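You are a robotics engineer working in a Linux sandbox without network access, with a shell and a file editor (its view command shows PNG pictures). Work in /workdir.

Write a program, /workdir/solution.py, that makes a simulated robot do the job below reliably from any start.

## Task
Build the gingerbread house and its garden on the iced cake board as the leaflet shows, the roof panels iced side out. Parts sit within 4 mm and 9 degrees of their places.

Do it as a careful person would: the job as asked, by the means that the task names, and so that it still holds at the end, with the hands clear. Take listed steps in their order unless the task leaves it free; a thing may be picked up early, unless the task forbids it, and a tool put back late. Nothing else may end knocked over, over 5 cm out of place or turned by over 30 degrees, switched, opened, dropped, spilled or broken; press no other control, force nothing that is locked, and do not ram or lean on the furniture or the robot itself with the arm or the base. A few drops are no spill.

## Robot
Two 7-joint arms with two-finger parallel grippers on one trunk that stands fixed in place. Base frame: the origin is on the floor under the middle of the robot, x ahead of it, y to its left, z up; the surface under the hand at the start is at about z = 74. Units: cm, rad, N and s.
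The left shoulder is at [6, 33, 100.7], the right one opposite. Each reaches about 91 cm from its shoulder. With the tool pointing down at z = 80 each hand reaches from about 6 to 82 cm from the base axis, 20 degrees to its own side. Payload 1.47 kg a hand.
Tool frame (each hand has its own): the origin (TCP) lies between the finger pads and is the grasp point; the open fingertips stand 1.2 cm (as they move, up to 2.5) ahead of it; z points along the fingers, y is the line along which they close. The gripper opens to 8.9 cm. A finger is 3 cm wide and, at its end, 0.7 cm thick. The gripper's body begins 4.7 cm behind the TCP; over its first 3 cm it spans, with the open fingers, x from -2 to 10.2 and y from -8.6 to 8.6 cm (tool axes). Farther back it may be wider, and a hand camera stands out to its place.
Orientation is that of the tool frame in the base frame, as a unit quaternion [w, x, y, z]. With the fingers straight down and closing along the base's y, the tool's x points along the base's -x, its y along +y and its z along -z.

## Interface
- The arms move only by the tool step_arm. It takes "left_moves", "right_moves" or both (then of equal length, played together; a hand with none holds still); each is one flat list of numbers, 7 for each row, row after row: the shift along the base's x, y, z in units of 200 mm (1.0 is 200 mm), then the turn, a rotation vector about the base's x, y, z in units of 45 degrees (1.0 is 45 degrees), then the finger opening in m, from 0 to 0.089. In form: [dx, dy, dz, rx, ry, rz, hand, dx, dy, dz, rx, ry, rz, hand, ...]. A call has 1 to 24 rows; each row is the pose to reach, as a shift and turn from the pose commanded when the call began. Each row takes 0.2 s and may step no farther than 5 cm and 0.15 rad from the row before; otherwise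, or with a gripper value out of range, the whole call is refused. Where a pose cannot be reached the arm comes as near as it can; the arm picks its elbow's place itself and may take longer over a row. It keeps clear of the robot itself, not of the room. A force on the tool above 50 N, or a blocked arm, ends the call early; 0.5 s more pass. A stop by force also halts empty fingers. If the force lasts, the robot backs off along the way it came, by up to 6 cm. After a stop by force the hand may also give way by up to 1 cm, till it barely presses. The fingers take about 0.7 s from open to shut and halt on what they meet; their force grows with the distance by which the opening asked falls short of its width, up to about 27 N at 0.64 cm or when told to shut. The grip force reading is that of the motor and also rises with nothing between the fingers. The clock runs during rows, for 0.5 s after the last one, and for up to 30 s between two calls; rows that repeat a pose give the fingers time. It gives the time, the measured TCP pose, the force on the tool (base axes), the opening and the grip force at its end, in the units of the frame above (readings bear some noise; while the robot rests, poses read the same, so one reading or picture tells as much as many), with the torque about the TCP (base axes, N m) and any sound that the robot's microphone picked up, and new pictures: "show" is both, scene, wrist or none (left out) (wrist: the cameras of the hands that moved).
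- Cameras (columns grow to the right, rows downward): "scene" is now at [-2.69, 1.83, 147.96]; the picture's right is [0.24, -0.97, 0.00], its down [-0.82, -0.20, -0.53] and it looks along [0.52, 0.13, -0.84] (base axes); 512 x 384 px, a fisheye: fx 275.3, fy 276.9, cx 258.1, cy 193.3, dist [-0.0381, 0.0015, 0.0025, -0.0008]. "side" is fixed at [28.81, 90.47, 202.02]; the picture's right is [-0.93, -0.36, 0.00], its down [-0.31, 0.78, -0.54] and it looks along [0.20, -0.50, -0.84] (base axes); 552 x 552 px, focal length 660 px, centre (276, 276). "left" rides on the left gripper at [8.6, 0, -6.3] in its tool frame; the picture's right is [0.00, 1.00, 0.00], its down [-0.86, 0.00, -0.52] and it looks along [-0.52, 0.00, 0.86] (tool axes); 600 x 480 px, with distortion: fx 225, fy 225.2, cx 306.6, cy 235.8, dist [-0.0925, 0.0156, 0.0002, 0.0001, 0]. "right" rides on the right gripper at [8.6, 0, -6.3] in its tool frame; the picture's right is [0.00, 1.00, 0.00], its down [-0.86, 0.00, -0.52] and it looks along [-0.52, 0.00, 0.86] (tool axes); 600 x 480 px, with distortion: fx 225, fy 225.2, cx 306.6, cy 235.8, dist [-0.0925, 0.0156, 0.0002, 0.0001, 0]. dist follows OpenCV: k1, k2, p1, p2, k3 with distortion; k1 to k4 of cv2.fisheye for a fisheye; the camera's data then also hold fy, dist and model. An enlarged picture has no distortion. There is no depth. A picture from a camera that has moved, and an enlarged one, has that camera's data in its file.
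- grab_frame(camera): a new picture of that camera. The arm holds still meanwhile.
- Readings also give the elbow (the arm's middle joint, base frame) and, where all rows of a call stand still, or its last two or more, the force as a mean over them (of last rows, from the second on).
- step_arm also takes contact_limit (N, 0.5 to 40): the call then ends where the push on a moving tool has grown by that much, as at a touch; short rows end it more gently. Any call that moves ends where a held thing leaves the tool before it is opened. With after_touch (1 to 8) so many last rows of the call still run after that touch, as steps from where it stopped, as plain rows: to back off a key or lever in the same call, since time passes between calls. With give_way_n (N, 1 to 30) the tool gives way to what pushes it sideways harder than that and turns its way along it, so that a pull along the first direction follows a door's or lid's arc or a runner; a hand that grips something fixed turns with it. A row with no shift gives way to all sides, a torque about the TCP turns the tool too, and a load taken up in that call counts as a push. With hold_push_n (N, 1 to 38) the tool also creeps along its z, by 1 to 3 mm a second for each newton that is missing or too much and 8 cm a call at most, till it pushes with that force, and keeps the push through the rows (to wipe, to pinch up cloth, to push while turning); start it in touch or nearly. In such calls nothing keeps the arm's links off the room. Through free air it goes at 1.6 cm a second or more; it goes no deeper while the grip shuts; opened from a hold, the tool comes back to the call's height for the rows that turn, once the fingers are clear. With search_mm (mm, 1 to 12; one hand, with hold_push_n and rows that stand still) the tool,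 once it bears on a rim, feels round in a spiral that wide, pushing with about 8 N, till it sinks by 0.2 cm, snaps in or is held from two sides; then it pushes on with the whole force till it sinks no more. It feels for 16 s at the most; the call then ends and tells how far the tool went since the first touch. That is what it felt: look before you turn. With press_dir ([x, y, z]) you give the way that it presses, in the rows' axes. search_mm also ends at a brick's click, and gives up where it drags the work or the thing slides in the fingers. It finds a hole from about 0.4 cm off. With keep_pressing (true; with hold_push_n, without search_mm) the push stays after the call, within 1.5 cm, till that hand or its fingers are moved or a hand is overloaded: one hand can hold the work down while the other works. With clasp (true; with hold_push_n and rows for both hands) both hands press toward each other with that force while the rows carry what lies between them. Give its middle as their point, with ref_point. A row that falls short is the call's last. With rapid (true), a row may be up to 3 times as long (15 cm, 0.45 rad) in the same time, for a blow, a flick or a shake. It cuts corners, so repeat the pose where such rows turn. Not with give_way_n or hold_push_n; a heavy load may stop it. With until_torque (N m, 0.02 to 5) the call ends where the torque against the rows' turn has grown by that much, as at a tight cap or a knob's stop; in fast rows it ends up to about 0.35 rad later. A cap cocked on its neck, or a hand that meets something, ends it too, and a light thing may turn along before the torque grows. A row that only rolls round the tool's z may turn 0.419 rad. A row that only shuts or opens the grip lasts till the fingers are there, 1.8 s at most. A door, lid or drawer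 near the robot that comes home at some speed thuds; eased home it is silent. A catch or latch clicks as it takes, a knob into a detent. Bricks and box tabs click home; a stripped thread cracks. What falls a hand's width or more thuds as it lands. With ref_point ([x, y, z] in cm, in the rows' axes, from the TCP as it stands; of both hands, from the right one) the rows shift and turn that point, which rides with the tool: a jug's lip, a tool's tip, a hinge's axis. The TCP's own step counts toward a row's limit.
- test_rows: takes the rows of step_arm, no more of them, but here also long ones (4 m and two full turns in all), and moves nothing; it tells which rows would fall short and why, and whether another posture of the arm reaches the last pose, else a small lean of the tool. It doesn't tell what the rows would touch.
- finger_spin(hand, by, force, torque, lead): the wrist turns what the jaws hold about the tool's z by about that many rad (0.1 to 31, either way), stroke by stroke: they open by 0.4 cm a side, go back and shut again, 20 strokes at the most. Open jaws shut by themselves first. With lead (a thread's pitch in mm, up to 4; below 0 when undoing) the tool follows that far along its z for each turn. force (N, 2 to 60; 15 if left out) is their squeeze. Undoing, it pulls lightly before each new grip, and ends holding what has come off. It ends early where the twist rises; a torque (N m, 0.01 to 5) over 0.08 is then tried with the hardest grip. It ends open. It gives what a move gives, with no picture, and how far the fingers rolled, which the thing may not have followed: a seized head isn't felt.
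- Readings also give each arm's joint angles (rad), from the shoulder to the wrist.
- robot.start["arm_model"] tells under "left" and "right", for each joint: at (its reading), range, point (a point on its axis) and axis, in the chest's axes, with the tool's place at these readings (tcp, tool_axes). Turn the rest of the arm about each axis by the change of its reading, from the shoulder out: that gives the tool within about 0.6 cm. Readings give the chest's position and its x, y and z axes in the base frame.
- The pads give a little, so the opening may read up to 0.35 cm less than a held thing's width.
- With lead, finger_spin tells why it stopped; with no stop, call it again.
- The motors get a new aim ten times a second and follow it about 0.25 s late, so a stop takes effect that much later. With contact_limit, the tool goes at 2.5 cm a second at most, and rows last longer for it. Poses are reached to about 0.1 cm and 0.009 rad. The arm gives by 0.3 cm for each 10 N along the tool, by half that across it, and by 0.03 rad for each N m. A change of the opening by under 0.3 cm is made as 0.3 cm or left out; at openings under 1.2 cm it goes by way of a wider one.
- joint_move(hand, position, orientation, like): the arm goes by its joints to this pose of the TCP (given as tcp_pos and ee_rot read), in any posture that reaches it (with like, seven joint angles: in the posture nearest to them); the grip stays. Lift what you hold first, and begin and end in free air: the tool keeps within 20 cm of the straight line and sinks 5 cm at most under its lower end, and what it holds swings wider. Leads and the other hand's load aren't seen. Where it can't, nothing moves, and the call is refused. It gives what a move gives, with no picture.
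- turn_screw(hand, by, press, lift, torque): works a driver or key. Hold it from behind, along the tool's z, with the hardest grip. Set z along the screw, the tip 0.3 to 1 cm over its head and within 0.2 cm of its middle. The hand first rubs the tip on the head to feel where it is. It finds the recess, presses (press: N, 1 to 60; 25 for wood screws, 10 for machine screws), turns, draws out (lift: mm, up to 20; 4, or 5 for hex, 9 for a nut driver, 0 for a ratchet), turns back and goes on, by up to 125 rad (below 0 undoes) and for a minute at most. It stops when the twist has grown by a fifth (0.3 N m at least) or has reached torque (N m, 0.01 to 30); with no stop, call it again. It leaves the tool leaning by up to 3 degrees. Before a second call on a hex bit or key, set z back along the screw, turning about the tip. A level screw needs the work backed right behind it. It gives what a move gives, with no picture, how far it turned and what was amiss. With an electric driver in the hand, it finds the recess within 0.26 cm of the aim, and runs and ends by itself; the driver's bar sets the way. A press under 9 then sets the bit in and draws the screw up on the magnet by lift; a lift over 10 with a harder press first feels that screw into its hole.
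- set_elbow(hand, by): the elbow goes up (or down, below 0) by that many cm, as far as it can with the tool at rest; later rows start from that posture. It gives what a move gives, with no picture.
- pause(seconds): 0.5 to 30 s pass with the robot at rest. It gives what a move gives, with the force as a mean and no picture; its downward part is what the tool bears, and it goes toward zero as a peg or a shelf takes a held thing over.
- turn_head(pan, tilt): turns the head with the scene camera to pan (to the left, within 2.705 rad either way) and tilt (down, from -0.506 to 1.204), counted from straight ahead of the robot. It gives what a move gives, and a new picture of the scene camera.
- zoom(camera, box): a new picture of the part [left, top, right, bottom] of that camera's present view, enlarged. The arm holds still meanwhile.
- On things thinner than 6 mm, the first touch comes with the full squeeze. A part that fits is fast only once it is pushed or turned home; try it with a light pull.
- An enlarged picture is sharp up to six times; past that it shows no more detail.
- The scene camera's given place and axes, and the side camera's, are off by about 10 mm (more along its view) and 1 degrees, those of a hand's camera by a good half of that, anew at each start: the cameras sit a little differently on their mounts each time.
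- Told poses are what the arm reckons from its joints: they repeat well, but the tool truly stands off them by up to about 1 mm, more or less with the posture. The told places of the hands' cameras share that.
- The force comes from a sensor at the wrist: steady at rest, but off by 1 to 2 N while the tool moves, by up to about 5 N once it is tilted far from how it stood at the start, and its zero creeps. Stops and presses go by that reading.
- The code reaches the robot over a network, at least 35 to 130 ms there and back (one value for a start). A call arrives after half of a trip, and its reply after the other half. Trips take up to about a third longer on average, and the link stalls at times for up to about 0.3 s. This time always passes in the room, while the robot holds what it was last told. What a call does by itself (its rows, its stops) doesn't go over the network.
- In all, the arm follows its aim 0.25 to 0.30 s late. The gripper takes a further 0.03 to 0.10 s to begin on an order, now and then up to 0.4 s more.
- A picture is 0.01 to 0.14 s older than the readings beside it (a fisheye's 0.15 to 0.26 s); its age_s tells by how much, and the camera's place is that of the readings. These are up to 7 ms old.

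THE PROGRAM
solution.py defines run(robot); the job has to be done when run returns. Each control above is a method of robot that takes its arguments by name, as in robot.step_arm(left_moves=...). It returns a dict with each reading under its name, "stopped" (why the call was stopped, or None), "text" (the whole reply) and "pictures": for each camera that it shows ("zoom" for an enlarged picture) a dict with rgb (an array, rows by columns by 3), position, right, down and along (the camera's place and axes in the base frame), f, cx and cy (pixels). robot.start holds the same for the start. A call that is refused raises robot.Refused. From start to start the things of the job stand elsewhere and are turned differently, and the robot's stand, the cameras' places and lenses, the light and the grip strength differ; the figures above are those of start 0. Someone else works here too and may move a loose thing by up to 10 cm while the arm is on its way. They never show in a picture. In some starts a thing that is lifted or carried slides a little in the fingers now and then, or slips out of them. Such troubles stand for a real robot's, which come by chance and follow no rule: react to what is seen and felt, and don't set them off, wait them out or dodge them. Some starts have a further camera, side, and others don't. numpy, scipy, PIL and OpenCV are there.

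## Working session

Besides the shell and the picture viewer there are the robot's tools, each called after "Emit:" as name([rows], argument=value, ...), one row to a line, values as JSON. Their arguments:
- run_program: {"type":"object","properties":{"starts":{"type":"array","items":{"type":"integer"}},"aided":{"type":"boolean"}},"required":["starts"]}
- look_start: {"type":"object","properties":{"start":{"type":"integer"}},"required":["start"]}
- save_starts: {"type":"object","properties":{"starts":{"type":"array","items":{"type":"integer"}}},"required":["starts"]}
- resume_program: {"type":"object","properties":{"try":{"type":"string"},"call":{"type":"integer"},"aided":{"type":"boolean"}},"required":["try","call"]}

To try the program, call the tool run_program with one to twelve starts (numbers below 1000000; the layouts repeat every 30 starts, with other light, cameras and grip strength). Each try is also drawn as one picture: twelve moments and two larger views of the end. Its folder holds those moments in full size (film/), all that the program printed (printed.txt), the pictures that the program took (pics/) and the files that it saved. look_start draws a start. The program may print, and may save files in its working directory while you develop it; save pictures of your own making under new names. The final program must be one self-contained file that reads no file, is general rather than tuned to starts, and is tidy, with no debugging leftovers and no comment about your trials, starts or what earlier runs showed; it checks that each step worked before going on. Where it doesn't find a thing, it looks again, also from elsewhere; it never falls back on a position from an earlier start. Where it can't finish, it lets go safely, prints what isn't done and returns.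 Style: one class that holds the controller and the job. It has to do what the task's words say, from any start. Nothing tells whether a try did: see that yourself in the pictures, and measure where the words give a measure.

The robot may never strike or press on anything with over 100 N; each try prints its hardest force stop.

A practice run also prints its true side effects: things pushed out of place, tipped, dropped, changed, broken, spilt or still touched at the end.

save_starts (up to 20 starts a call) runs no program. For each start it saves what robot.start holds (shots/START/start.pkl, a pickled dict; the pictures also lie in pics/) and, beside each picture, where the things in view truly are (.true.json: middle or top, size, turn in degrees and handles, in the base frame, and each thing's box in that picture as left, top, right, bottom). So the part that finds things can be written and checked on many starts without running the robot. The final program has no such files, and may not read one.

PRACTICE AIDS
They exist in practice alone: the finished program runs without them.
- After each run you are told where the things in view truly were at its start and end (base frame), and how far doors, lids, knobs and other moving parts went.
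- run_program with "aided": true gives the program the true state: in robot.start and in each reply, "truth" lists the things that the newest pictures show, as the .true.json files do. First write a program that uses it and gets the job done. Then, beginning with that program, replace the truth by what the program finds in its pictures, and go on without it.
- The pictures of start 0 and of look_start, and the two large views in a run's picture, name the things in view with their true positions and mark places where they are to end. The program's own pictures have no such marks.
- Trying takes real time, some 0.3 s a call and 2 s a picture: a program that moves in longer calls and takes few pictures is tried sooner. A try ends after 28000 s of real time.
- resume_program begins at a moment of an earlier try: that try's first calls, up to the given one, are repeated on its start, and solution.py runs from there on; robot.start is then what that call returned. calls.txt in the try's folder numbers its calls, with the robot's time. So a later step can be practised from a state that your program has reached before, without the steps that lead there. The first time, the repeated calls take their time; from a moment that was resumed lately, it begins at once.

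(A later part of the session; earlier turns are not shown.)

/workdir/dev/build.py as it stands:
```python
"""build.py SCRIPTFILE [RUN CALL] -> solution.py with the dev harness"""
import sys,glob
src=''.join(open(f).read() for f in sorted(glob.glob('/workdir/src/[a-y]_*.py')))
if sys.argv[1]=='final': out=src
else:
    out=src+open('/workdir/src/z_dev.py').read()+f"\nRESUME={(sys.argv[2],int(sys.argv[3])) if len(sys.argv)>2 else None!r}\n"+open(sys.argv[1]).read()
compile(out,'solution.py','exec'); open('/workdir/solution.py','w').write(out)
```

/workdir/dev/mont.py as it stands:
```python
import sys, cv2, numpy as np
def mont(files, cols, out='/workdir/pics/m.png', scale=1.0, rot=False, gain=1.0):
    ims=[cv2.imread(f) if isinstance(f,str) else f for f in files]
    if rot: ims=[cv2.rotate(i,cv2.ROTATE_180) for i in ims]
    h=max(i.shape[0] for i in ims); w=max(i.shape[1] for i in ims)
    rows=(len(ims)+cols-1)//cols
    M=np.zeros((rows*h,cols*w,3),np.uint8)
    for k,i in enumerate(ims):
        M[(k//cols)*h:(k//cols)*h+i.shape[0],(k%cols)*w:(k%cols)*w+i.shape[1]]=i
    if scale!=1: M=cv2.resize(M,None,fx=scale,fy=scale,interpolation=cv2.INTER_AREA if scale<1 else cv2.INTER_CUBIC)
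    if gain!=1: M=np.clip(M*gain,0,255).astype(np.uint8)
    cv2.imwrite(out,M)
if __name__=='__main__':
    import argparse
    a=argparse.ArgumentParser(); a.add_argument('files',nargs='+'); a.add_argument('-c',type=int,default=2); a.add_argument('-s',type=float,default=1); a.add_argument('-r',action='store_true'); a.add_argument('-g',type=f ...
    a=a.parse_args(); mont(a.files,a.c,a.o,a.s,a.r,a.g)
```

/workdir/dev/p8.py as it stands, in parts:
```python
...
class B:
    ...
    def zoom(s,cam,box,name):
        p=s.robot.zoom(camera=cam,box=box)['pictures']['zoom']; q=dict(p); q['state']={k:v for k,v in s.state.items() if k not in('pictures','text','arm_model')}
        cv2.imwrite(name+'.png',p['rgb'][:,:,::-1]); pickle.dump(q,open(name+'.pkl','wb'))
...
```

```bash
cd /workdir; cat src/h_*.py src/j_*.py
```

```text
    # ------------------------------------------------------------ bringing the plates within reach

    def corners(self, thing):
        """The outline of a plate on the table, or of a small square round a gumdrop."""
        if any(thing is plate for plate in self.plates):
            return apply(thing.local, thing.bodies[0][0].verts)[:, :2]
        return self.pose(thing)[:2, 3] + 1.5 * grid((-1, 1), (-1, 1))

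    def apart(self, a, b, offsets):
        """The gap between the outlines of two things, with b shifted by the offsets."""
        axes = np.array([(np.cos(turn), np.sin(turn)) for thing in (a, b)
                         for turn in np.radians(heading(self.pose(thing)[:3, 0]) + np.arange(0, 360, 90))])
        gaps = (self.corners(b) @ axes.T).min(0) - (self.corners(a) @ axes.T).max(0)
        return np.max(gaps + offsets[..., :2] @ axes.T, axis=-1)

    def passes(self, a, b, start, end):
        """Whether b gets by a on its way from one offset to another."""
        start, end = np.broadcast_arrays(start, end)
        least = min(1.5, self.apart(a, b, np.zeros(2)) - 0.2)
        return self.apart(a, b, np.linspace(start, end, 14)).min(0) > least

    def effort(self, plate, shifts):
        """For each shift of a plate, how hard the work at it would be, and the shift itself."""
        far = norm(shifts, axis=1)
        total = 0.35 * far + 3 * (far > 0)
        for part in self.parts:
            if part.done or part.rack is None or plate is not self.board and part.rack is not plate:
                continue
            spots, lift = (self.places(part), part.entry + 2) if plate is self.board else ([part.home], 8)
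            total += np.min([cost + sum(self.strain(part.rack.hand, shifted(raised(plate.local @ spot @ grasp, up), shifts))
                                        for up in (0, lift)) / 2
                             for spot in spots for cost, grasp in self.grasps(part)], axis=0)
        room = cv2.erode(np.uint8(self.table & ~self.barred), disc(1.5 / CELL))
        on_table = sample(room, on_plan(self.corners(plate) + shifts[:, None, :2]), cv2.INTER_NEAREST).all(1)
        total[~on_table & (far > 0)] = np.inf
        for gumdrop in self.gumdrops:
            if gumdrop.on is None and gumdrop.local is not None:
                total += 3 * ~self.passes(gumdrop, plate, 0, shifts)
        return total

    def plan_layout(self):
        """The shifts, in their order, that bring every part and place within easy reach."""
        shifts = grid(np.arange(-36, 10, 1.5), np.arange(-30, 30.1, 1.5), (0,))
        efforts = [self.effort(plate, shifts) for plate in self.plates]
        best, plan = np.inf, None
        for index in np.argsort(efforts[0])[:250]:
            total, moves, board = efforts[0][index], [(self.board, shifts[index])], shifts[index]
            if total + efforts[1].min() + efforts[2].min() >= best:
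                break
            for rack, effort in zip(self.plates[1:], efforts[1:]):
                before = self.passes(self.board, rack, 0, shifts) & self.passes(self.board, rack, shifts, shifts - board)
                after = self.passes(self.board, rack, 0, -board) & self.passes(self.board, rack, -board, shifts - board)
                tight = np.maximum(5 - self.apart(self.board, rack, shifts - board), 0) ** 2 / 5
                costs = np.where(before | after, effort + tight, np.inf)
                choice = np.argmin(costs)
                total += costs[choice]
                moves.insert(len(moves) if after[choice] else 0, (rack, shifts[choice]))
            (first, one), (second, other) = (move for move in moves if move[0] is not self.board)
            if total < best and self.passes(first, second, 0, -one) and self.passes(first, second, -one, other - one):
                best, plan = total, moves
        if plan is None:
            raise Trouble("the board and the racks cannot be brought within reach")
        return [(plate, shift) for plate, shift in plan if shift.any()]

    def arrange(self):
        """Draws the board and the racks within easy reach, after clearing gumdrops out of their way."""
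        plan = self.plan_layout()
        log("   layout", [(plate.name, shift) for plate, shift in plan])
        swept = np.zeros(PLAN.size[::-1], np.uint8)
        for plate, shift in plan:
            outline = on_plan(np.vstack([self.corners(plate), self.corners(plate) + shift[:2]]))
            cv2.fillConvexPoly(swept, cv2.convexHull(np.int32(outline)), 1)
        for gumdrop in self.gumdrops:
            if gumdrop.on is None and not all(self.passes(gumdrop, plate, 0, shift) for plate, shift in plan):
                self.find(gumdrop)
                self.ferry(gumdrop, swept > 0)
        for plate, shift in plan:
            self.drawn.append(plate)
            self.slide(plate, plate.local[:3, 3] + shift)

    def slide(self, plate, goal):
        """Pinches a pair of a plate's rails and draws the plate to a point of the table."""
        for _ in range(4):
            shift = (goal - plate.local[:3, 3]) * (1, 1, 0)
            if norm(shift) < 1.0:
                return
            hand, pinch = self.choose_pinch(plate, shift)
            hand.gap = 3.2
            self.travel(hand, raised(plate.local @ pinch, 7), rest=2)
            before = plate.local
            if not self.track(plate, self.snap(hand)):
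                self.inspect(plate, hand)
            if norm((plate.local - before)[:3, 3]) > 1.0:
                continue
            start = plate.local @ pinch
            self.glide(hand, raised(start, 7), raised(start, 5))
            if not self.feel(hand, start, 6, 0.3) and 1.2 < self.grip(hand, 0) < 1.9:
                self.attach(plate, hand)
                self.glide(hand, shifted(self.tool(hand), shift), stride=1.2)
                self.attach(plate, None)
            self.grip(hand, 2.8)
            self.lift(hand, 7, rest=2)
            if not self.track(plate, self.snap(hand)):
                self.inspect(plate, hand)
        raise Trouble(f"the {plate.name} does not slide")

    def choose_pinch(self, plate, shift):
        """The hand and its pose, in the plate's frame, for a pull that runs near the plate's middle."""
        relief, options = self.relief(), []
        for part in self.parts:
            if part.name not in ("wall", "fence", "man", "roof panel") or plate is not self.board and part.rack is not plate:
                continue
            if plate is self.board and part.name == "roof panel":
                continue
            spot, spare = part.place if plate is self.board else part.home, part.foot / 2 - 1.5
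            spare = min(spare, 1.2) if plate is self.board else spare
            for along, turn, hand in itertools.product((-spare, -spare / 2, 0, spare / 2, spare), (0, 180), self.hands):
                pinch = spot @ hand_pose(along, 0, 2.68, turn)
                pose = plate.local @ pinch
                lever = abs(np.cross(unit(shift), pose[:3, 3] - plate.local[:3, 3])[2])
                way = shifted(pose, np.outer((0, 0.5, 1, 0, 1), shift) + np.outer((0, 0, 0, 7, 7), (0, 0, 1)))
                twists = self.wrist(hand, way).twist
                cost = lever / 3 + self.strain(hand, way).max() + 0.3 * (hand is not self.busy)
                if cost < np.inf and np.ptp(twists) < 90:
                    options.append((cost + self.crowding(hand, pose, 3.2, relief) / 2, hand, pinch))
        cost, hand, pinch = min(options, key=lambda option: option[0], default=(np.inf, None, None))
        if cost == np.inf:
            raise Trouble(f"no hold on the {plate.name}")
        return hand, pinch

    # ------------------------------------------------------------ the parts from the racks

    @staticmethod
    def grasps(part):
        """The tool's poses in a part's frame, each with its cost."""
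        leans = (0,) if part.name in ("roof panel", "candy stick") else (0, -12, 12, -24, 24)
        return [((lean / 12) ** 2, hand_pose(0, 0, part.grip, turn, lean)) for turn in (0, 180) for lean in leans]

    @staticmethod
    def places(part):
        """Where on the board a part is let go. A roof panel stands steeper then, to leave the finger room."""
        if part.name == "roof panel":
            return [part.place @ frame(y=THICK / 2, z=0.13, roll=11) @ frame(y=-THICK / 2)]
        return [raised(part.place, 0.45 * (part.name == "candy stick")) @ frame(yaw=yaw) for yaw in (0, 180)]

    def choose_place(self, hand, part, grasp, relief):
        """The cost of putting a part down with a grasp, and which way round that is done best."""
        options = []
        for place in self.places(part):
            pose = self.board.local @ place @ grasp
            cost = self.strain(hand, pose) + self.strain(hand, raised(pose, part.entry + 1))
            if cost < np.inf:
                cost += self.crowding(hand, pose, 2.0, relief, part.name not in ("roof panel", "candy stick"))
            options.append((cost, place))
        return min(options, key=lambda option: option[0])

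    def choose_grasp(self, hand, part):
        relief, options = self.relief(), []
        for cost, grasp in self.grasps(part):
            pose = self.pose(part) @ grasp
            cost += self.strain(hand, pose) + self.strain(hand, raised(pose, 6)) + self.crowding(hand, pose, 3.0, relief)
            if cost < np.inf:
                onward, place = self.choose_place(hand, part, grasp, relief)
                twists = self.wrist(hand, np.array([self.tool(hand), pose, self.board.local @ place @ grasp])).twist
                options.append((cost + onward + np.abs(np.diff(twists)).sum() / 400, grasp))
        cost, grasp = min(options, key=lambda option: option[0], default=(np.inf, None))
        if cost == np.inf:
            raise Trouble(f"no way to take and place the {part.name}")
        return grasp

    def free_spots(self, near, radius, avoid=None):
        """Points of the bare table with room round them, the nearest first."""
        bare = self.table & (self.relief().exact < TABLE + 0.2) & (True if avoid is None else ~avoid)
        room = cv2.distanceTransform(np.uint8(bare), cv2.DIST_L2, 3) * CELL
        points = plan_points(8)[room[::8, ::8] > radius]
        return points[np.argsort(norm((points - near)[:, :2], axis=1))]

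    def close_on(self, hand, part, grasp):
        """Lowers the open fingers over a part and shuts them."""
        pose = self.pose(part) @ grasp
        self.servo(hand, raised(pose, max(0, self.tool(hand)[2, 3] - pose[2, 3] - 2.5)), 0.08)
        if not self.feel(hand, pose, 6, 0.35):
            self.grip(hand, part.width + 0.6)
            if -0.35 < self.grip(hand, 0) - part.width < (0.2 if part.rack else 0.6):
                seen = inv(self.tool(hand)) @ self.pose(part)
                part.on, part.local = hand, inv(grasp)
                part.local[[0, 2], 3] = seen[[0, 2], 3]
                log("   gripped", self.opening(hand), self.state[hand.name + "_grasp_force"])
                self.lift(hand, 2, stride=0.8)
                return
        self.grip(hand, 3.0)
        self.lift(hand, 5)
        raise Trouble(f"the {part.name} did not come between the fingers")

    def check_icing(self, hand, part):
        """Looks at a face of a roof panel in its rack, and notes which way round the panel stands."""
        face = apply(self.pose(part), grid(np.arange(-4, 4.1, 0.1), (0,), np.arange(4.5, 7.5, 0.1)))
        for side in (-1, 1):
            normal = side * self.pose(part)[:3, 1]
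            pose = next(self.vantages(hand, face.mean(0) + 0.9 * normal, 18, (35, 45, 55), heading(normal) + np.array([0, 25, -25])), None)
            if pose is not None:
                view = self.look_from(hand, pose, face.mean(0), 8)
                brown = sample(np.float32(self.coloured(view, "brown")),
                               project(view, apply(self.eye(view), face + normal * THICK / 2))).mean()
                log("   icing", side, brown, view.n)
                if brown < 0.25:
                    break
                if (brown < 0.88) != (side < 0):
                    part.local = part.local @ frame(yaw=180)
                return
        raise Trouble("the roof panel's faces are not to be seen")

    def take(self, hand, part):
        """Takes a part out of its rack."""
        hand.gap = 3.0
        if part.name == "roof panel":
            self.check_icing(hand, part)
        grasp = self.choose_grasp(hand, part)
        self.travel(hand, self.within_reach(hand, raised(self.pose(part) @ grasp, 7)), rest=2)
        view = self.confirm(part.rack, hand)
        if part.name == "candy stick":
            self.fit(part, [view], (0.2, 0.05, 0, 0, 0, 0.3), 0.3)
        log("   coverage", self.coverage(view, part), self.compare(part))
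        if self.coverage(view, part) < 0.3:
            raise Trouble(f"the {part.name} is not in its rack")
        self.close_on(hand, part, grasp)

    def carry(self, hand, part, goal):
        """Travels with a part, and makes sure that it is still between the fingers."""
        self.travel(hand, self.within_reach(hand, goal), rest=2)
        log("   hover", self.opening(hand), self.compare(part))
        if self.opening(hand) < part.width - 0.35:
            self.attach(part, None)
            raise Trouble(f"the {part.name} has slipped out of the fingers")

    def regrip(self, hand, part):
        """Stands a panel that may have slid in the fingers on the table and takes it anew."""
        grasp, relief = inv(part.local), self.relief()
        spots = (frame(*point, heading(self.pose(part)[:3, 0]) + yaw)
                 for point in self.free_spots(self.tool(hand)[:3, 3], part.foot / 2 + 3) for yaw in (0, 90, -90))
        spot = next((spot for spot in spots if self.strain(hand, raised(spot @ grasp, 5)) < 1.5
                     and self.crowding(hand, spot @ grasp, 2.0, relief) == 0), None)
        if spot is None:
            raise Trouble(f"no room to stand the {part.name}")
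        self.carry(hand, part, raised(spot @ grasp, 4.5))
        self.feel(hand, raised(spot @ grasp, -0.3), 3, 0.15)
        log("   stood at", self.tool(hand)[2, 3] - (spot @ grasp)[2, 3], self.compare(part))
        self.grip(hand, 1.8)
        self.attach(part, None, level(self.pose(part), TABLE))
        self.close_on(hand, part, hand_pose(0, 0, part.grip, *self.turn_and_lean(grasp)))

    @staticmethod
    def turn_and_lean(grasp):
        turn = 180 * round(heading(-grasp[:3, 0]) / 180)
        return turn, np.degrees(np.arcsin(-grasp[2, 0]))

    def sink(self, hand, part, goal):
        """Lowers the held part into its place, feeling for it on a rim. Tells whether it may be let go."""
        def left_over():
            return self.tool(hand)[2, 3] - goal[2, 3]

        if not self.feel(hand, raised(goal, part.entry + 0.4), 5, 0.35):
            self.servo(hand, raised(goal, part.entry + 0.4))
            self.feel(hand, raised(goal, -0.1), 7 if part.rack else 4, 0.14)
        log("   sank", six_of(inv(goal) @ self.tool(hand)), round(left_over(), 2), self.state[hand.name + "_contact_force"], self.compare(part))
        if part.entry <= RAIL and part.entry / 2 - 0.05 < left_over() < part.entry + 0.2:
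            self.play(hand, np.eye(4), [np.eye(4)] * 4, hold_push_n=3, search_mm=5, press_dir=[0, 0, -1])
            log("   searched", six_of(inv(goal) @ self.tool(hand)), round(left_over(), 2), self.state[hand.name + "_contact_force"], self.compare(part))
        return not hasattr(part, "foot") or left_over() < (0.28 if part.entry <= HOOK else 1.0)

    def put(self, hand, part, place):
        """Sets the held part into its place on the board and lets go, unless it does not go in."""
        def goal():
            return self.board.local @ place @ inv(part.local)

        hover = max(7, part.entry + 3.5)
        self.carry(hand, part, raised(goal(), hover))
        self.confirm(self.board, hand)
        if not self.sink(hand, part, goal()):
            self.glide(hand, self.within_reach(hand, raised(goal(), hover)), stride=1.0)
            self.regrip(hand, part)
            raise Trouble(f"the {part.name} did not go into its place")
        self.attach(part, self.board, self.board.local @ part.place)
        self.grip(hand, part.width + {"roof panel": 0.6, "candy stick": 0.5}.get(part.name, 1.0))
        self.glide(hand, self.tool(hand) @ frame(z=-3.5), stride=0.6)
        self.lift(hand, 3.5, rest=2)
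        view = self.confirm(self.board, hand)
        log("   placed", self.coverage(view, part), self.compare(part))
        self.fit(part, [view], (0.5, 0.5, 0.3, 5, 3, 3), 0.5)
        part.local = part.place
        if self.coverage(view, part) < 0.3:
            raise Trouble(f"the {part.name} did not stay in its place")

    def install(self, part):
        """Brings a part from its rack to its place."""
        hand = part.rack.hand
        if not self.held(part):
            self.take(hand, part)
        cost, place = self.choose_place(hand, part, inv(part.local), self.relief())
        if cost == np.inf:
            raise Trouble(f"no way to place the {part.name}")
        self.put(hand, part, place)
```

```bash
cd /workdir; cat src/k_*.py src/m_*.py src/z_*.py dev/off.py
```

```text
    # ------------------------------------------------------------ the gumdrops

    def rest_poses(self, point):
        """How a gumdrop may rest with its middle at a point, each way with the slack that is left to it."""
        standing = frame(*point[:2], self.floor_at(point))
        lying = [standing @ frame(z=0.85, yaw=yaw, pitch=93) @ frame(z=-0.8) for yaw in range(0, 360, 45)]
        return [(standing, (1, 1, 0, 0, 0, 0))] + [(pose, (0, 1, 1, 30, 0, 0)) for pose in lying]

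    def recognise(self, gumdrop, view, point):
        """Fits a gumdrop to a close picture: standing, lying or, failing that, leaning on something."""
        results = []
        for free in (False, True):
            for pose, slack in self.rest_poses(point):
                gumdrop.on, gumdrop.local = None, pose
                support = self.fit(gumdrop, [view], (0.5, 0.5, 0.5, 25, 25, 0) if free else slack, 0.45)
                results.append((support - 0.1 * free, gumdrop.local))
                if support > 0.93:
                    break
            support, pose = max(results, key=lambda result: result[0])
            if support > 0.75:
                break
        self.attach(gumdrop, self.carrier_at(point), pose)
        if support < 0.5:
            gumdrop.on = gumdrop.local = None
        return support >= 0.5

    def free_hands(self, point):
        """The hands that hold nothing, the one that is handier for a point first."""
        hands = [hand for hand in self.hands if not any(part.on is hand for part in self.parts)]
        return sorted(hands, key=lambda hand: norm(point - hand.shoulder) - 12 * (hand is self.busy))

    def examine(self, gumdrop, point):
        """Takes a close look at a place. Tells whether the gumdrop is there."""
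        for hand in self.free_hands(point):
            hand.gap = 6.0
            for slants in ((30, 40, 50, 60), (0, 10)):
                gumdrop.on = gumdrop.local = None
                bearings = heading(hand.shoulder - point) + np.array([0, 60, -60, 120, -120, 180])
                pose = next(self.vantages(hand, point, 14, slants, bearings), None)
                if pose is not None:
                    view = self.look_from(hand, pose, point, 5)
                    if any(self.recognise(gumdrop, view, seen) for seen in self.blobs(view, gumdrop)[:2]):
                        return True
            if self.busy is hand:
                break
        return False

    def wide_views(self, near):
        """Pictures of the whole table, one by one, beginning near a point."""
        spots = grid((45, 68), (-45, -15, 15, 45), (TABLE,))
        for spot in sorted(spots, key=lambda spot: norm(spot - near)):
            hand = self.left if spot[1] > 0 else self.right
            if any(hand is free for free in self.free_hands(spot)):
                hand.gap = 8.9
                yield self.overview(hand, *spot[:2])

    def find(self, gumdrop):
        """Finds how a gumdrop lies: where it was last seen, or else anywhere on the table."""
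        near = raised(self.plates[2].local, 1)[:3, 3]
        if gumdrop.local is not None:
            near = self.middle(gumdrop)
            near[2] = self.floor_at(near) + 0.8
            if self.examine(gumdrop, near):
                return
        gumdrop.on = gumdrop.local = None
        for view in self.wide_views(near):
            if any(self.examine(gumdrop, point) for point in self.blobs(view, gumdrop)[:2]):
                return
        raise Trouble(f"the {gumdrop.name} is not to be found")

    def easiest(self, hand, poses, gap, relief):
        """The cost of the best of many tool poses, and that pose."""
        poses = poses.reshape(-1, 4, 4)
        costs = self.strain(hand, poses) + self.strain(hand, raised(poses, 6))
        best, choice = np.inf, None
        for index in np.argsort(costs)[:48]:
            if costs[index] < best:
                cost = costs[index] + self.crowding(hand, raised(poses[index], 0.1), gap, relief)
                if cost < best:
                    best, choice = cost, poses[index]
        return best, choice

    def plan_carry(self, gumdrop, points, rim, tilts):
        """The best way to take a gumdrop and stand it on one of some points: cost, hand, grasp and place.

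        The fingertips stay over a rim there. Let go at one of the tilts, it rocks back upright.
        Without tilts it is only moved, and put down as it lay.
        """
        pose, relief = self.pose(gumdrop), self.relief(gumdrop)
        waist = apply(pose, (0, 0, WAIST))
        up = pose[:3, 2] if tilts else np.array([0.0, 0.0, 1.0])
        turns = np.array([frame(yaw=yaw) for yaw in range(0, 360, 15)])
        facings = [turns] if up[2] > 0.99 else [frame(yaw=heading(up) + yaw)[None] for yaw in (0, 180)]
        best = Record(cost=np.inf)
        for facing, lean, tilt, offset in itertools.product(facings, range(-60, 49, 6), tilts or [0], (0, -0.55, 0.55, -1.1, 1.1)):
            axis = (facing[0] @ hand_pose(0, 0, 0, 0, lean))[:3, :3].T @ up
            upright = np.degrees(np.arctan2(-axis[0], -axis[2]))
            onward = upright - np.sign(upright) * tilt
            height = WAIST * np.cos(np.radians(tilt)) + 0.9 * np.sin(np.radians(tilt)) + 0.16 * (not tilts)
            leans = np.radians([lean, onward])
            rooms = np.array([waist[2] - self.floor_at(waist) - 0.1, height - rim])
            depth = np.min((rooms - 1.5 * np.abs(np.sin(leans)) + offset * np.sin(leans)) / np.cos(leans))
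            cost = np.sum(leans ** 2) * 2 + (tilt / 20) ** 2 + offset ** 2 / 3 + (max(0.5 - depth, 0) / 0.2) ** 2
            if abs(onward) > 62 or depth < 0.1 or cost > best.cost:
                continue
            pad = frame(-offset, 0, depth - 2.5)
            for hand in self.free_hands(waist):
                there, take = self.easiest(hand, shifted(facing @ hand_pose(0, 0, 0, 0, lean) @ pad, waist), 3.0, relief)
                if cost + there < best.cost:
                    goals = shifted(turns @ hand_pose(0, 0, height, 0, onward) @ pad, points[:, None])
                    back, goal = self.easiest(hand, goals, 2.6, relief)
                    total = cost + there + back + 0.3 * (hand is not self.busy)
                    if total < best.cost:
                        best = Record(cost=total, hand=hand, grasp=inv(pose) @ take, place=goal @ inv(take) @ pose)
        return best

    def pick(self, hand, gumdrop, grasp):
        """Looks once more from above the gumdrop, and takes it."""
        hand.gap = 3.0
        self.travel(hand, self.within_reach(hand, raised(self.pose(gumdrop) @ grasp, 7)), rest=2)
        upright = self.pose(gumdrop)[2, 2] > 0.7
        view = self.snap(hand, self.middle(gumdrop) + 3 * grid((-1, 1), (-1, 1), (0,)))
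        if self.fit(gumdrop, [view], (0.5, 0.5, 0, 0, 0, 0) if upright else (0, 0.5, 0.5, 10, 0, 0), 0.5) < 0.45:
            raise Trouble(f"the {gumdrop.name} is not where it was")
        self.close_on(hand, gumdrop, grasp)

    def ferry(self, gumdrop, avoid=None):
        """Stands a gumdrop on a free and handy spot of the table."""
        spots = self.free_spots(np.array([45.0, self.middle(gumdrop)[1] / 2, TABLE]), 5, avoid)
        for tilts in ((0, 15, 30), ()):
            plan = self.plan_carry(gumdrop, spots[:120:4], 0.1, tilts)
            if plan.cost < np.inf:
                break
        else:
            raise Trouble(f"no way to take the {gumdrop.name}")
        log("   ferry", plan.cost, plan.hand.name, pose_text(plan.grasp), pose_text(plan.place))
        hand = plan.hand
        self.pick(hand, gumdrop, plan.grasp)
        goal = plan.place @ inv(gumdrop.local)
        self.carry(hand, gumdrop, raised(goal, 4))
        self.feel(hand, raised(goal, -0.05), 3, 0.2)
        self.attach(gumdrop, None, level(plan.place, TABLE) if tilts else plan.place)
        self.grip(hand, 3.0)
        self.lift(hand, 6, stride=1.5)

    def plant(self, gumdrop):
        """Stands a gumdrop in its ring, by way of a spot on the table if it lies or is hard to reach."""
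        for _ in range(4):
            self.find(gumdrop)
            if self.seated(gumdrop):
                return
            plan = self.plan_carry(gumdrop, (self.board.local @ gumdrop.place)[None, :3, 3], gumdrop.entry + 0.05, (0,))
            log("   plan", plan.cost, pose_text(self.pose(gumdrop)))
            if plan.cost < np.inf:
                break
            self.ferry(gumdrop)
        else:
            raise Trouble(f"no way to bring the {gumdrop.name} to its ring")
        log("   plant", plan.hand.name, pose_text(plan.grasp), pose_text(plan.place))
        place = inv(self.board.local) @ plan.place
        self.pick(plan.hand, gumdrop, plan.grasp)
        self.put(plan.hand, gumdrop, place)

    def seated(self, gumdrop):
        miss = inv(self.board.local @ gumdrop.place) @ self.pose(gumdrop)
        return norm(miss[:3, 3]) < 0.25 and miss[2, 2] > 0.995


    # ------------------------------------------------------------ the whole job

    def persist(self, step, *arguments):
        """Does a step, and begins it anew after a trouble."""
        for tries_left in range(5, -1, -1):
            try:
                return step(*arguments)
            except Trouble as trouble:
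                log("TROUBLE", trouble); self.mark("trouble")
                if not tries_left:
                    raise

    def work(self):
        self.persist(self.survey)
        self.mark("surveyed")
        self.persist(self.arrange)
        self.mark("arranged")
        self.build()

    def build(self):
        for part in self.parts:
            if not part.done:
                self.persist(self.install if part.rack else self.plant, part)
                part.done = True
                self.mark("put " + part.name)
        for plate in self.drawn[::-1]:
            self.persist(self.slide, plate, plate.home)
            self.mark("back")
        self.withdraw()


# ======== development harness ========
import pickle, time, os, traceback, json
np.set_printoptions(suppress=True, linewidth=200, precision=2)
LOG = open('log.txt', 'w')
def log(*a):
    print(*a, file=LOG, flush=True)
class Counting:
    def __init__(s, robot, n=0): s.robot = robot; s.n = n; s.start = robot.start; s.Refused = robot.Refused; s.t = 0
    def __getattr__(s, name):
        def call(**k):
            r = getattr(s.robot, name)(**k); s.n += 1; s.t = r.get('t', s.t)
            if r.get('stopped'): log(f'   #{s.n} stopped:', r['stopped'][:90])
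            for line in r.get('text', '').split('\n'):
                if any(w in line.lower() for w in ('sound', 'heard', 'microphone', 'short', 'slid')): log(f'   #{s.n} text:', line[:200])
            return r
        return call
def overlay(b, v, k=1):
    bodies, near, owner = b.draw(v); im = cv2.resize(v.rgb[:, :, ::-1], None, fx=k, fy=k, interpolation=cv2.INTER_CUBIC)
    for i, body in enumerate(bodies):
        pts, out = outline_points(v, body.shape, body.pose, 4); c = apply(body.pose, pts); px = project(v, c)
        if not len(px): continue
        ok = inside(v, px) & (sample(owner, px - 1.5 * out, cv2.INTER_NEAREST) == i) & (1 / np.maximum(sample(near, px - 1.5 * out, cv2.INTER_NEAREST), 1e-6) > c[:, 2] - 1.5)
        q = np.rint((px[ok] + 0.5) * k - 0.5).astype(int); im[q[:, 1], q[:, 0]] = (0, 255, 255) if body.thing is None else (255, 0, 255) if body.colour in ('rail', 'green', 'icing') else (0, 255, 0)
    return im[::-1, ::-1].copy()
def pose_text(P):
    return f'{P[:3,3]} ypr {Rotation.from_matrix(P[:3,:3]).as_euler("ZYX",degrees=True)}'
class Dev(Builder):
    def new_view(self, hand, picture):
        v = super().new_view(hand, picture); v.rgb = picture['rgb']; v.n = getattr(self.robot, 'n', 0)
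        if hasattr(self.robot, 'n'):
            pickle.dump(dict(picture=picture, hand=hand.name, world=self.dump()), open(f'v{v.n:04d}.pkl', 'wb'))
        return v
    def dump(self):
        d = {k: v for k, v in self.__dict__.items() if k not in ('robot', 'views')}
        d['state'] = {k: v for k, v in self.state.items() if k not in ('pictures', 'text', 'arm_model')}
        import zlib
        return zlib.compress(pickle.dumps(d), 1)
    def restore(self, blob):
        import zlib
        self.__dict__.update(pickle.loads(zlib.decompress(blob)))
        for t in self.parts: t.__dict__.update(vars(KINDS[t.name]))
    def compare(self, thing):
        T = self.state.get('truth')
        if not T or 'gumdrop' in thing.name or 'rack' in thing.name: return ''
        V = np.vstack([sh.verts for sh, _ in thing.bodies]); P = self.pose(thing); c = apply(P, (V.min(0) + V.max(0)) / 2)
        t = min((t for t in T if thing.name in t['name']), key=lambda t: norm(t['centre'] - c), default=None)
        if t is None: return ''
        return f"true-belief {(t['centre'] - c) @ P[:3, :3]} yaw {(t['yaw'] - heading(P[:3, 0]) + 90) % 180 - 90:.1f} tilt {t['tilt']}"
    def servo(self, hand, goal, within=0.05):
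        n = self.robot.n; super().servo(hand, goal, within); log(f'   servo {self.robot.n - n}x', six_of(inv(goal) @ self.tool(hand)))
    def reconcile(self, hand, sightings):
        w = super().reconcile(hand, sightings); log('   mount', hand.name, len(sightings), hand.mount, round(w, 1), self.compare(self.board)); return w
    def mark(self, name):
        open(f'c{self.robot.n:04d}.pkl', 'wb').write(self.dump())
        log(f'== #{self.robot.n} t={self.robot.t:.0f} cpu={time.process_time():.0f} real={time.time()-T0:.0f} {name}')
    def fit(self, thing, views, slack, reach):
        before = thing.local; s = super().fit(thing, views, slack, reach)
        log(f'   fit {thing.name} v{[v.n for v in views]} reach {reach} support {s:.2f} moved {six_of(inv(before) @ thing.local)}', self.compare(thing))
        if hasattr(self.robot, 'n'): cv2.imwrite(f'v{views[-1].n:04d}.jpg', overlay(self, views[-1]))
        return s
T0 = time.time()
def run(robot):
    b = Dev.__new__(Dev) if RESUME else Dev(Counting(robot))
    if RESUME:
        state = robot.start; b.robot = Counting(robot)
        b.restore(open(glob_one(f'/workdir/runs/{RESUME[0]}/c{RESUME[1]:04d}.pkl'), 'rb').read()); b.robot.n = RESUME[1]
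        if 'left_tcp_pos' in state: b.state = state
    try:
        script(b)
    except Exception:
        log(traceback.format_exc()); print(traceback.format_exc()[-300:])
    b.mark('end')
def glob_one(p): return p
import pickle,glob,sys,os,time,json,zlib,types
_src=''.join(open(f).read() for f in sorted(glob.glob('/workdir/src/[a-y]_*.py')))+open('/workdir/src/z_dev.py').read().replace("LOG = open('log.txt', 'w')","import sys; LOG=sys.stdout")
open('/workdir/dev/_all.py','w').write(_src); exec(compile(_src,'/workdir/dev/_all.py','exec'))
from mont import mont
_st=pickle.load(open('/workdir/shots/0/start.pkl','rb'))
def rundir(r): return glob.glob(f'/workdir/runs/{r}*')[0]
def world(r,n):
    b=Dev(Record(start=_st)); b.restore(open(f'{rundir(r)}/c{n:04d}.pkl','rb').read()); return b
def seen(r,n,b=None):
    d=pickle.load(open(f'{rundir(r)}/v{n:04d}.pkl','rb'))
    if b is None: b=Dev(Record(start=_st)); b.restore(d['world'])
    keep=b.state; b.state=pickle.loads(zlib.decompress(d['world']))['state']
    v=b.new_view(getattr(b,d['hand']),d['picture']); v.n=n; v.state=b.state; b.state=keep
    return b,v
def builder(s): return Dev(Record(start=pickle.load(open(f'/workdir/shots/{s}/start.pkl','rb'))))
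```

View /workdir/start0/pics/000_scene.png

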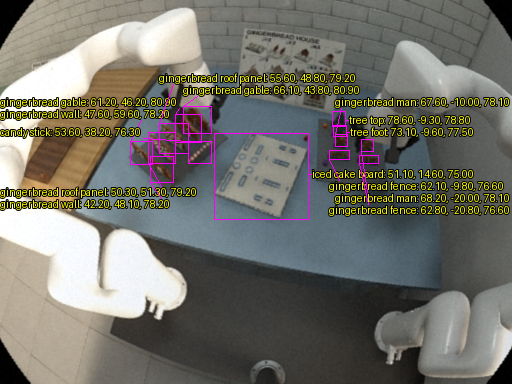

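```bash
cd /workdir; ls pics | head -50; ls runs; ls shots shots/0 shots/0/pics; cat shots/0/pics/000_scene.true.json | head -c 2500
```

```text
m.png
m2.png
002_start0
003_start0
004_start0
005_start1
005_start2
005_start3
005_start5
005_start6
005_start8
006_start0
007_start0
008_start0
009_start0
010_start0
010_start30
010_start60
011_start0
011_start1
011_start2
011_start3
011_start4
011_start5
011_start6
011_start7
011_start8
011_start9
012_start0
012_start8
013_start0
013_start6
014_start6
015_start6
016_start0
016_start4
016_start6
017_start4
018_start30
018_start31
018_start32
018_start33
019_start32
020_start0
020_start31
020_start33
020_start8
shots:
0
1
2
3
4
5
6
7
8
9

shots/0:
pics
start.pkl

shots/0/pics:
000_left.json
000_left.png
000_left.true.json
000_right.json
000_right.png
000_right.true.json
000_scene.json
000_scene.png
000_scene.true.json
000_side.json
000_side.png
000_side.true.json
{"time_s": 0.0, "things": [{"name": "iced cake board", "centre": [51.1, 14.6, 75.0], "size": [29.0, 22.4, 2.1], "yaw": 170.0, "tilt": 0, "foot_top_z": [74.0, 76.1], "box": [214, 133, 308, 219]}, {"name": "gingerbread wall", "centre": [47.6, 59.6, 78.2], "size": [10.0, 0.7, 6.4], "yaw": -115.0, "tilt": 0, "foot_top_z": [75.0, 81.4], "box": [130, 141, 152, 164]}, {"name": "gingerbread gable", "centre": [61.2, 46.2, 80.9], "size": [14.4, 0.7, 11.8], "yaw": -115.0, "tilt": 0, "foot_top_z": [75.0, 86.8], "box": [175, 114, 201, 142]}, {"name": "gingerbread roof panel", "centre": [50.3, 51.3, 79.2], "size": [11.5, 0.7, 8.4], "yaw": -115.0, "tilt": 0, "foot_top_z": [75.0, 83.4], "box": [148, 132, 175, 163]}, {"name": "tree foot", "centre": [73.1, -9.6, 77.5], "size": [5.2, 0.7, 5.0], "yaw": -86.0, "tilt": 0, "foot_top_z": [75.0, 80.0], "box": [333, 125, 346, 136]}, {"name": "tree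 top", "centre": [78.6, -9.3, 78.8], "size": [5.2, 0.7, 7.6], "yaw": -86.0, "tilt": 0, "foot_top_z": [75.0, 82.6], "box": [332, 111, 345, 126]}, {"name": "gingerbread man", "centre": [67.6, -10.0, 78.1], "size": [4.6, 0.7, 6.2], "yaw": -86.0, "tilt": 0, "foot_top_z": [75.0, 81.1], "box": [335, 134, 347, 146]}, {"name": "gingerbread fence", "centre": [62.1, -9.8, 76.6], "size": [7.0, 0.7, 3.3], "yaw": -86.0, "tilt": 0, "foot_top_z": [75.0, 78.3], "box": [329, 150, 349, 159]}, {"name": "gingerbread wall", "centre": [42.2, 48.1, 78.2], "size": [10.0, 0.7, 6.4], "yaw": -115.0, "tilt": 0, "foot_top_z": [75.0, 81.4], "box": [150, 156, 173, 182]}, {"name": "gingerbread gable", "centre": [66.1, 43.8, 80.9], "size": [14.4, 0.7, 11.8], "yaw": -115.0, "tilt": 0, "foot_top_z": [75.0, 86.8], "box": [183, 106, 211, 133]}, {"name": "gingerbread roof panel", "centre": [55.6, 48.8, 79.2], "size": [11.5, 0.7, 8.4], "yaw": -115.0, "tilt": 0, "foot_top_z": [75.0, 83.4], "box": [159, 123, 188, 153]}, {"name": "tree foot", "centre": [73.7, -19.6, 77.5], "size": [5.2, 0.7, 5.0], "yaw": -86.0, "tilt": 0, "foot_top_z": [75.0, 80.0]}, {"name": "tree top", "centre": [79.2, -19.3, 78.8], "size": [5.2, 0.7, 7.6], "yaw": -86.0, "tilt": 0, "foot_top_z": [75.0, 82.6]}, {"name": "gingerbread man", "centre": [68.2, -20.0, 78.1], "size": [4.6, 0.7, 6.2], "yaw": -86.0, "tilt": 0, "foot_top_z": [75.0, 81.1], "box": [361, 139, 373, 151]}, {"name": "gingerbread fence", "centre": [62.8, -20.8, 76.6], "size": [7.0, 0.7, 3.3], "yaw": -86.0, "tilt": 0, "foot_top_z": [75.0, 78.3], "box": [359, 155, 378, 163]}, {"name": "candy stick"
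```

```bash
cd /workdir; cat > dev/s4.py <<'E'
def script(b):
    r=b.robot.turn_head(pan=0.1,tilt=0.6)
    cv2.imwrite('head.png',r['pictures']['scene']['rgb'][:,:,::-1])
    for i,x in enumerate((130,190,250)):
        z=b.robot.zoom(camera='scene',box=[x,120,x+140,225])['pictures']['zoom']
        cv2.imwrite(f'z{i}.png',z['rgb'][:,:,::-1])
E
python dev/build.py dev/s4.py; cat dev/mont.py
```

```text
import sys, cv2, numpy as np
def mont(files, cols, out='/workdir/pics/m.png', scale=1.0, rot=False, gain=1.0):
    ims=[cv2.imread(f) if isinstance(f,str) else f for f in files]
    if rot: ims=[cv2.rotate(i,cv2.ROTATE_180) for i in ims]
    h=max(i.shape[0] for i in ims); w=max(i.shape[1] for i in ims)
    rows=(len(ims)+cols-1)//cols
    M=np.zeros((rows*h,cols*w,3),np.uint8)
    for k,i in enumerate(ims):
        M[(k//cols)*h:(k//cols)*h+i.shape[0],(k%cols)*w:(k%cols)*w+i.shape[1]]=i
    if scale!=1: M=cv2.resize(M,None,fx=scale,fy=scale,interpolation=cv2.INTER_AREA if scale<1 else cv2.INTER_CUBIC)
    if gain!=1: M=np.clip(M*gain,0,255).astype(np.uint8)
    cv2.imwrite(out,M)
if __name__=='__main__':
    import argparse
    a=argparse.ArgumentParser(); a.add_argument('files',nargs='+'); a.add_argument('-c',type=int,default=2); a.add_argument('-s',type=float,default=1); a.add_argument('-r',action='store_true'); a.add_argument('-g',type=float,default=1); a.add_argument('-o',default='/workdir/pics/m.png')
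    a=a.parse_args(); mont(a.files,a.c,a.o,a.s,a.r,a.g)
```

Emit:
run_program(starts=[0,1,8,30], aided=true)

```text
start 0: the program ran to its end; ended at 2 s after 4 calls; force stops 0; side effects: none; picture: runs/021_start0/film.png
truly, at the start (base frame, cm): iced cake board middle [51.1, 14.6, 75.0], turned 170.0 degrees; gingerbread wall middle [47.6, 59.6, 78.2], turned -115.0 degrees; gingerbread gable middle [61.2, 46.2, 80.9], turned -115.0 degrees; gingerbread roof panel middle [50.3, 51.3, 79.2], turned -115.0 degrees; tree foot middle [73.1, -9.6, 77.5], turned -86.0 degrees; tree top middle [78.6, -9.3, 78.8], turned -86.0 degrees; gingerbread man middle [67.6, -10.0, 78.1], turned -86.0 degrees; gingerbread fence middle [62.1, -9.8, 76.6], turned -86.0 degrees; gingerbread wall middle [42.2, 48.1, 78.2], turned -115.0 degrees; gingerbread gable middle [66.1, 43.8, 80.9], turned -115.0 degrees; gingerbread roof panel middle [55.6, 48.8, 79.2], turned -115.0 degrees; tree foot middle [73.7, -19.6, 77.5], turned -86.0 degrees; tree top middle [79.2, -19.3, 78.8], turned -86.0 degrees; gingerbread man middle [68.2, -20.0, 78.1], turned -86.0 degrees; gingerbread fence middle [62.8, -20.8, 76.6], turned -86.0 degrees; candy stick middle [53.6, 38.2, 76.3], turned -25.0 degrees
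truly, at the end (base frame, cm): iced cake board middle [51.1, 14.6, 75.0], turned 170.0 degrees; gingerbread wall middle [47.6, 59.6, 78.2], turned -115.0 degrees; gingerbread gable middle [61.2, 46.2, 80.9], turned -115.0 degrees; gingerbread roof panel middle [50.3, 51.3, 79.2], turned -115.0 degrees; tree foot middle [73.1, -9.6, 77.5], turned -86.0 degrees; tree top middle [78.6, -9.3, 78.8], turned -86.0 degrees; gingerbread man middle [67.6, -10.0, 78.1], turned -86.0 degrees; gingerbread fence middle [62.1, -9.8, 76.6], turned -86.0 degrees; gingerbread wall middle [42.2, 48.1, 78.2], turned -115.0 degrees; gingerbread gable middle [66.1, 43.8, 80.9], turned -115.0 degrees; gingerbread roof panel middle [55.6, 48.8, 79.2], turned -115.0 degrees; tree foot middle [73.7, -19.6, 77.5], turned -86.0 degrees; tree top middle [79.2, -19.3, 78.8], turned -86.0 degrees; gingerbread man middle [68.2, -20.0, 78.1], turned -86.0 degrees; gingerbread fence middle [62.8, -20.8, 76.6], turned -86.0 degrees; candy stick middle [53.6, 38.2, 76.3], turned -25.0 degrees

start 1: the program ran to its end; ended at 2 s after 4 calls; force stops 0; side effects: none; picture: runs/021_start1/film.png
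truly, at the start (base frame, cm): iced cake board middle [68.8, 19.2, 75.0], turned 175.0 degrees; gingerbread wall middle [52.0, 54.2, 78.2], turned -64.0 degrees; gingerbread gable middle [71.0, 56.3, 80.9], turned -64.0 degrees; gingerbread roof panel middle [60.2, 51.1, 79.2], turned -64.0 degrees; tree foot middle [71.0, -6.0, 77.5], turned -90.0 degrees; tree top middle [76.5, -6.0, 78.8], turned -90.0 degrees; gingerbread man middle [65.5, -6.0, 78.1], turned -90.0 degrees; gingerbread fence middle [60.0, -5.5, 76.6], turned -90.0 degrees; gingerbread wall middle [57.6, 42.7, 78.2], turned -64.0 degrees; gingerbread gable middle [76.0, 58.7, 80.9], turned -64.0 degrees; gingerbread roof panel middle [65.4, 53.6, 79.2], turned -64.0 degrees; tree foot middle [71.0, -16.0, 77.5], turned -90.0 degrees; tree top middle [76.5, -16.0, 78.8], turned -90.0 degrees; gingerbread man middle [65.5, -16.0, 78.1], turned -90.0 degrees; gingerbread fence middle [60.0, -16.5, 76.6], turned -90.0 degrees; candy stick middle [72.4, 45.4, 76.3], turned 26.0 degrees
truly, at the end (base frame, cm): iced cake board middle [68.8, 19.2, 75.0], turned 175.0 degrees; gingerbread wall middle [52.0, 54.2, 78.2], turned -64.0 degrees; gingerbread gable middle [71.0, 56.3, 80.9], turned -64.0 degrees; gingerbread roof panel middle [60.2, 51.1, 79.2], turned -64.0 degrees; tree foot middle [71.0, -6.0, 77.5], turned -90.0 degrees; tree top middle [76.5, -6.0, 78.8], turned -90.0 degrees; gingerbread man middle [65.5, -6.0, 78.1], turned -90.0 degrees; gingerbread fence middle [60.0, -5.5, 76.6], turned -90.0 degrees; gingerbread wall middle [57.6, 42.7, 78.2], turned -64.0 degrees; gingerbread gable middle [76.0, 58.7, 80.9], turned -64.0 degrees; gingerbread roof panel middle [65.4, 53.6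, 79.2], turned -64.0 degrees; tree foot middle [71.0, -16.0, 77.5], turned -90.0 degrees; tree top middle [76.5, -16.0, 78.8], turned -90.0 degrees; gingerbread man middle [65.5, -16.0, 78.1], turned -90.0 degrees; gingerbread fence middle [60.0, -16.5, 76.6], turned -90.0 degrees; candy stick middle [72.4, 45.4, 76.3], turned 26.0 degrees

start 8: the program ran to its end; ended at 2 s after 4 calls; force stops 0; side effects: none; picture: runs/021_start8/film.png
truly, at the start (base frame, cm): iced cake board middle [61.9, 8.4, 75.0], turned -7.0 degrees; gingerbread wall middle [57.3, 53.0, 78.2], turned -103.0 degrees; gingerbread gable middle [73.4, 42.7, 80.9], turned -103.0 degrees; gingerbread roof panel middle [61.7, 45.4, 79.2], turned -103.0 degrees; tree foot middle [72.6, -19.3, 77.5], turned -99.0 degrees; tree top middle [78.1, -20.1, 78.8], turned -99.0 degrees; gingerbread man middle [67.2, -18.5, 78.1], turned -99.0 degrees; gingerbread fence middle [61.8, -17.2, 76.6], turned -99.0 degrees; gingerbread wall middle [54.4, 40.6, 78.2], turned -103.0 degrees; gingerbread gable middle [78.7, 41.4, 80.9], turned -103.0 degrees; gingerbread roof panel middle [67.3, 44.1, 79.2], turned -103.0 degrees; tree foot middle [71.1, -29.2, 77.5], turned -99.0 degrees; tree top middle [76.6, -30.0, 78.8], turned -99.0 degrees; gingerbread man middle [65.7, -28.4, 78.1], turned -99.0 degrees; gingerbread fence middle [60.2, -28.0, 76.6], turned -99.0 degrees; candy stick middle [67.6, 33.4, 76.3], turned -13.0 degrees
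truly, at the end (base frame, cm): iced cake board middle [61.9, 8.4, 75.0], turned -7.0 degrees; gingerbread wall middle [57.3, 53.0, 78.2], turned -103.0 degrees; gingerbread gable middle [73.4, 42.7, 80.9], turned -103.0 degrees; gingerbread roof panel middle [61.7, 45.4, 79.2], turned -103.0 degrees; tree foot middle [72.6, -19.3, 77.5], turned -99.0 degrees; tree top middle [78.1, -20.1, 78.8], turned -99.0 degrees; gingerbread man middle [67.2, -18.5, 78.1], turned -99.0 degrees; gingerbread fence middle [61.8, -17.2, 76.6], turned -99.0 degrees; gingerbread wall middle [54.4, 40.6, 78.2], turned -103.0 degrees; gingerbread gable middle [78.7, 41.4, 80.9], turned -103.0 degrees; gingerbread roof panel middle [67.3, 44.1, 79.2], turned -103.0 degrees; tree foot middle [71.1, -29.2, 77.5], turned -99.0 degrees; tree top middle [76.6, -30.0, 78.8], turned -99.0 degrees; gingerbread man middle [65.7, -28.4, 78.1], turned -99.0 degrees; gingerbread fence middle [60.2, -28.0, 76.6], turned -99.0 degrees; candy stick middle [67.6, 33.4, 76.3], turned -13.0 degrees

start 30: the program ran to its end; ended at 2 s after 4 calls; force stops 0; side effects: none; picture: runs/021_start30/film.png
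truly, at the start (base frame, cm): iced cake board middle [51.1, 14.6, 75.0], turned 170.0 degrees; gingerbread wall middle [47.7, 59.6, 78.2], turned -115.0 degrees; gingerbread gable middle [61.2, 46.1, 80.9], turned -115.0 degrees; gingerbread roof panel middle [50.3, 51.3, 79.2], turned -115.0 degrees; tree foot middle [73.1, -9.7, 77.5], turned -86.0 degrees; tree top middle [78.6, -9.3, 78.8], turned -86.0 degrees; gingerbread man middle [67.6, -10.0, 78.1], turned -86.0 degrees; gingerbread fence middle [62.1, -9.8, 76.6], turned -86.0 degrees; gingerbread wall middle [42.2, 48.1, 78.2], turned -115.0 degrees; gingerbread gable middle [66.2, 43.8, 80.9], turned -115.0 degrees; gingerbread roof panel middle [55.6, 48.8, 79.2], turned -115.0 degrees; tree foot middle [73.7, -19.6, 77.5], turned -86.0 degrees; tree top middle [79.2, -19.3, 78.8], turned -86.0 degrees; gingerbread man middle [68.2, -20.0, 78.1], turned -86.0 degrees; gingerbread fence middle [62.8, -20.8, 76.6], turned -86.0 degrees; candy stick middle [53.6, 38.2, 76.3], turned -25.0 degrees
truly, at the end (base frame, cm): iced cake board middle [51.1, 14.6, 75.0], turned 170.0 degrees; gingerbread wall middle [47.7, 59.6, 78.2], turned -115.0 degrees; gingerbread gable middle [61.2, 46.1, 80.9], turned -115.0 degrees; gingerbread roof panel middle [50.3, 51.3, 79.2], turned -115.0 degrees; tree foot middle [73.1, -9.7, 77.5], turned -86.0 degrees; tree top middle [78.6, -9.3, 78.8], turned -86.0 degrees; gingerbread man middle [67.6, -10.0, 78.1], turned -86.0 degrees; gingerbread fence middle [62.1, -9.8, 76.6], turned -86.0 degrees; gingerbread wall middle [42.2, 48.1, 78.2], turned -115.0 degrees; gingerbread gable middle [66.2, 43.8, 80.9], turned -115.0 degrees; gingerbread roof panel middle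 [55.6, 48.8, 79.2], turned -115.0 degrees; tree foot middle [73.7, -19.6, 77.5], turned -86.0 degrees; tree top middle [79.2, -19.3, 78.8], turned -86.0 degrees; gingerbread man middle [68.2, -20.0, 78.1], turned -86.0 degrees; gingerbread fence middle [62.8, -20.8, 76.6], turned -86.0 degrees; candy stick middle [53.6, 38.2, 76.3], turned -25.0 degrees
```

```bash
cd /workdir; python dev/mont.py runs/021_start{0,1,8,30}/z1.png -c 2
```

```text
(no output)
```

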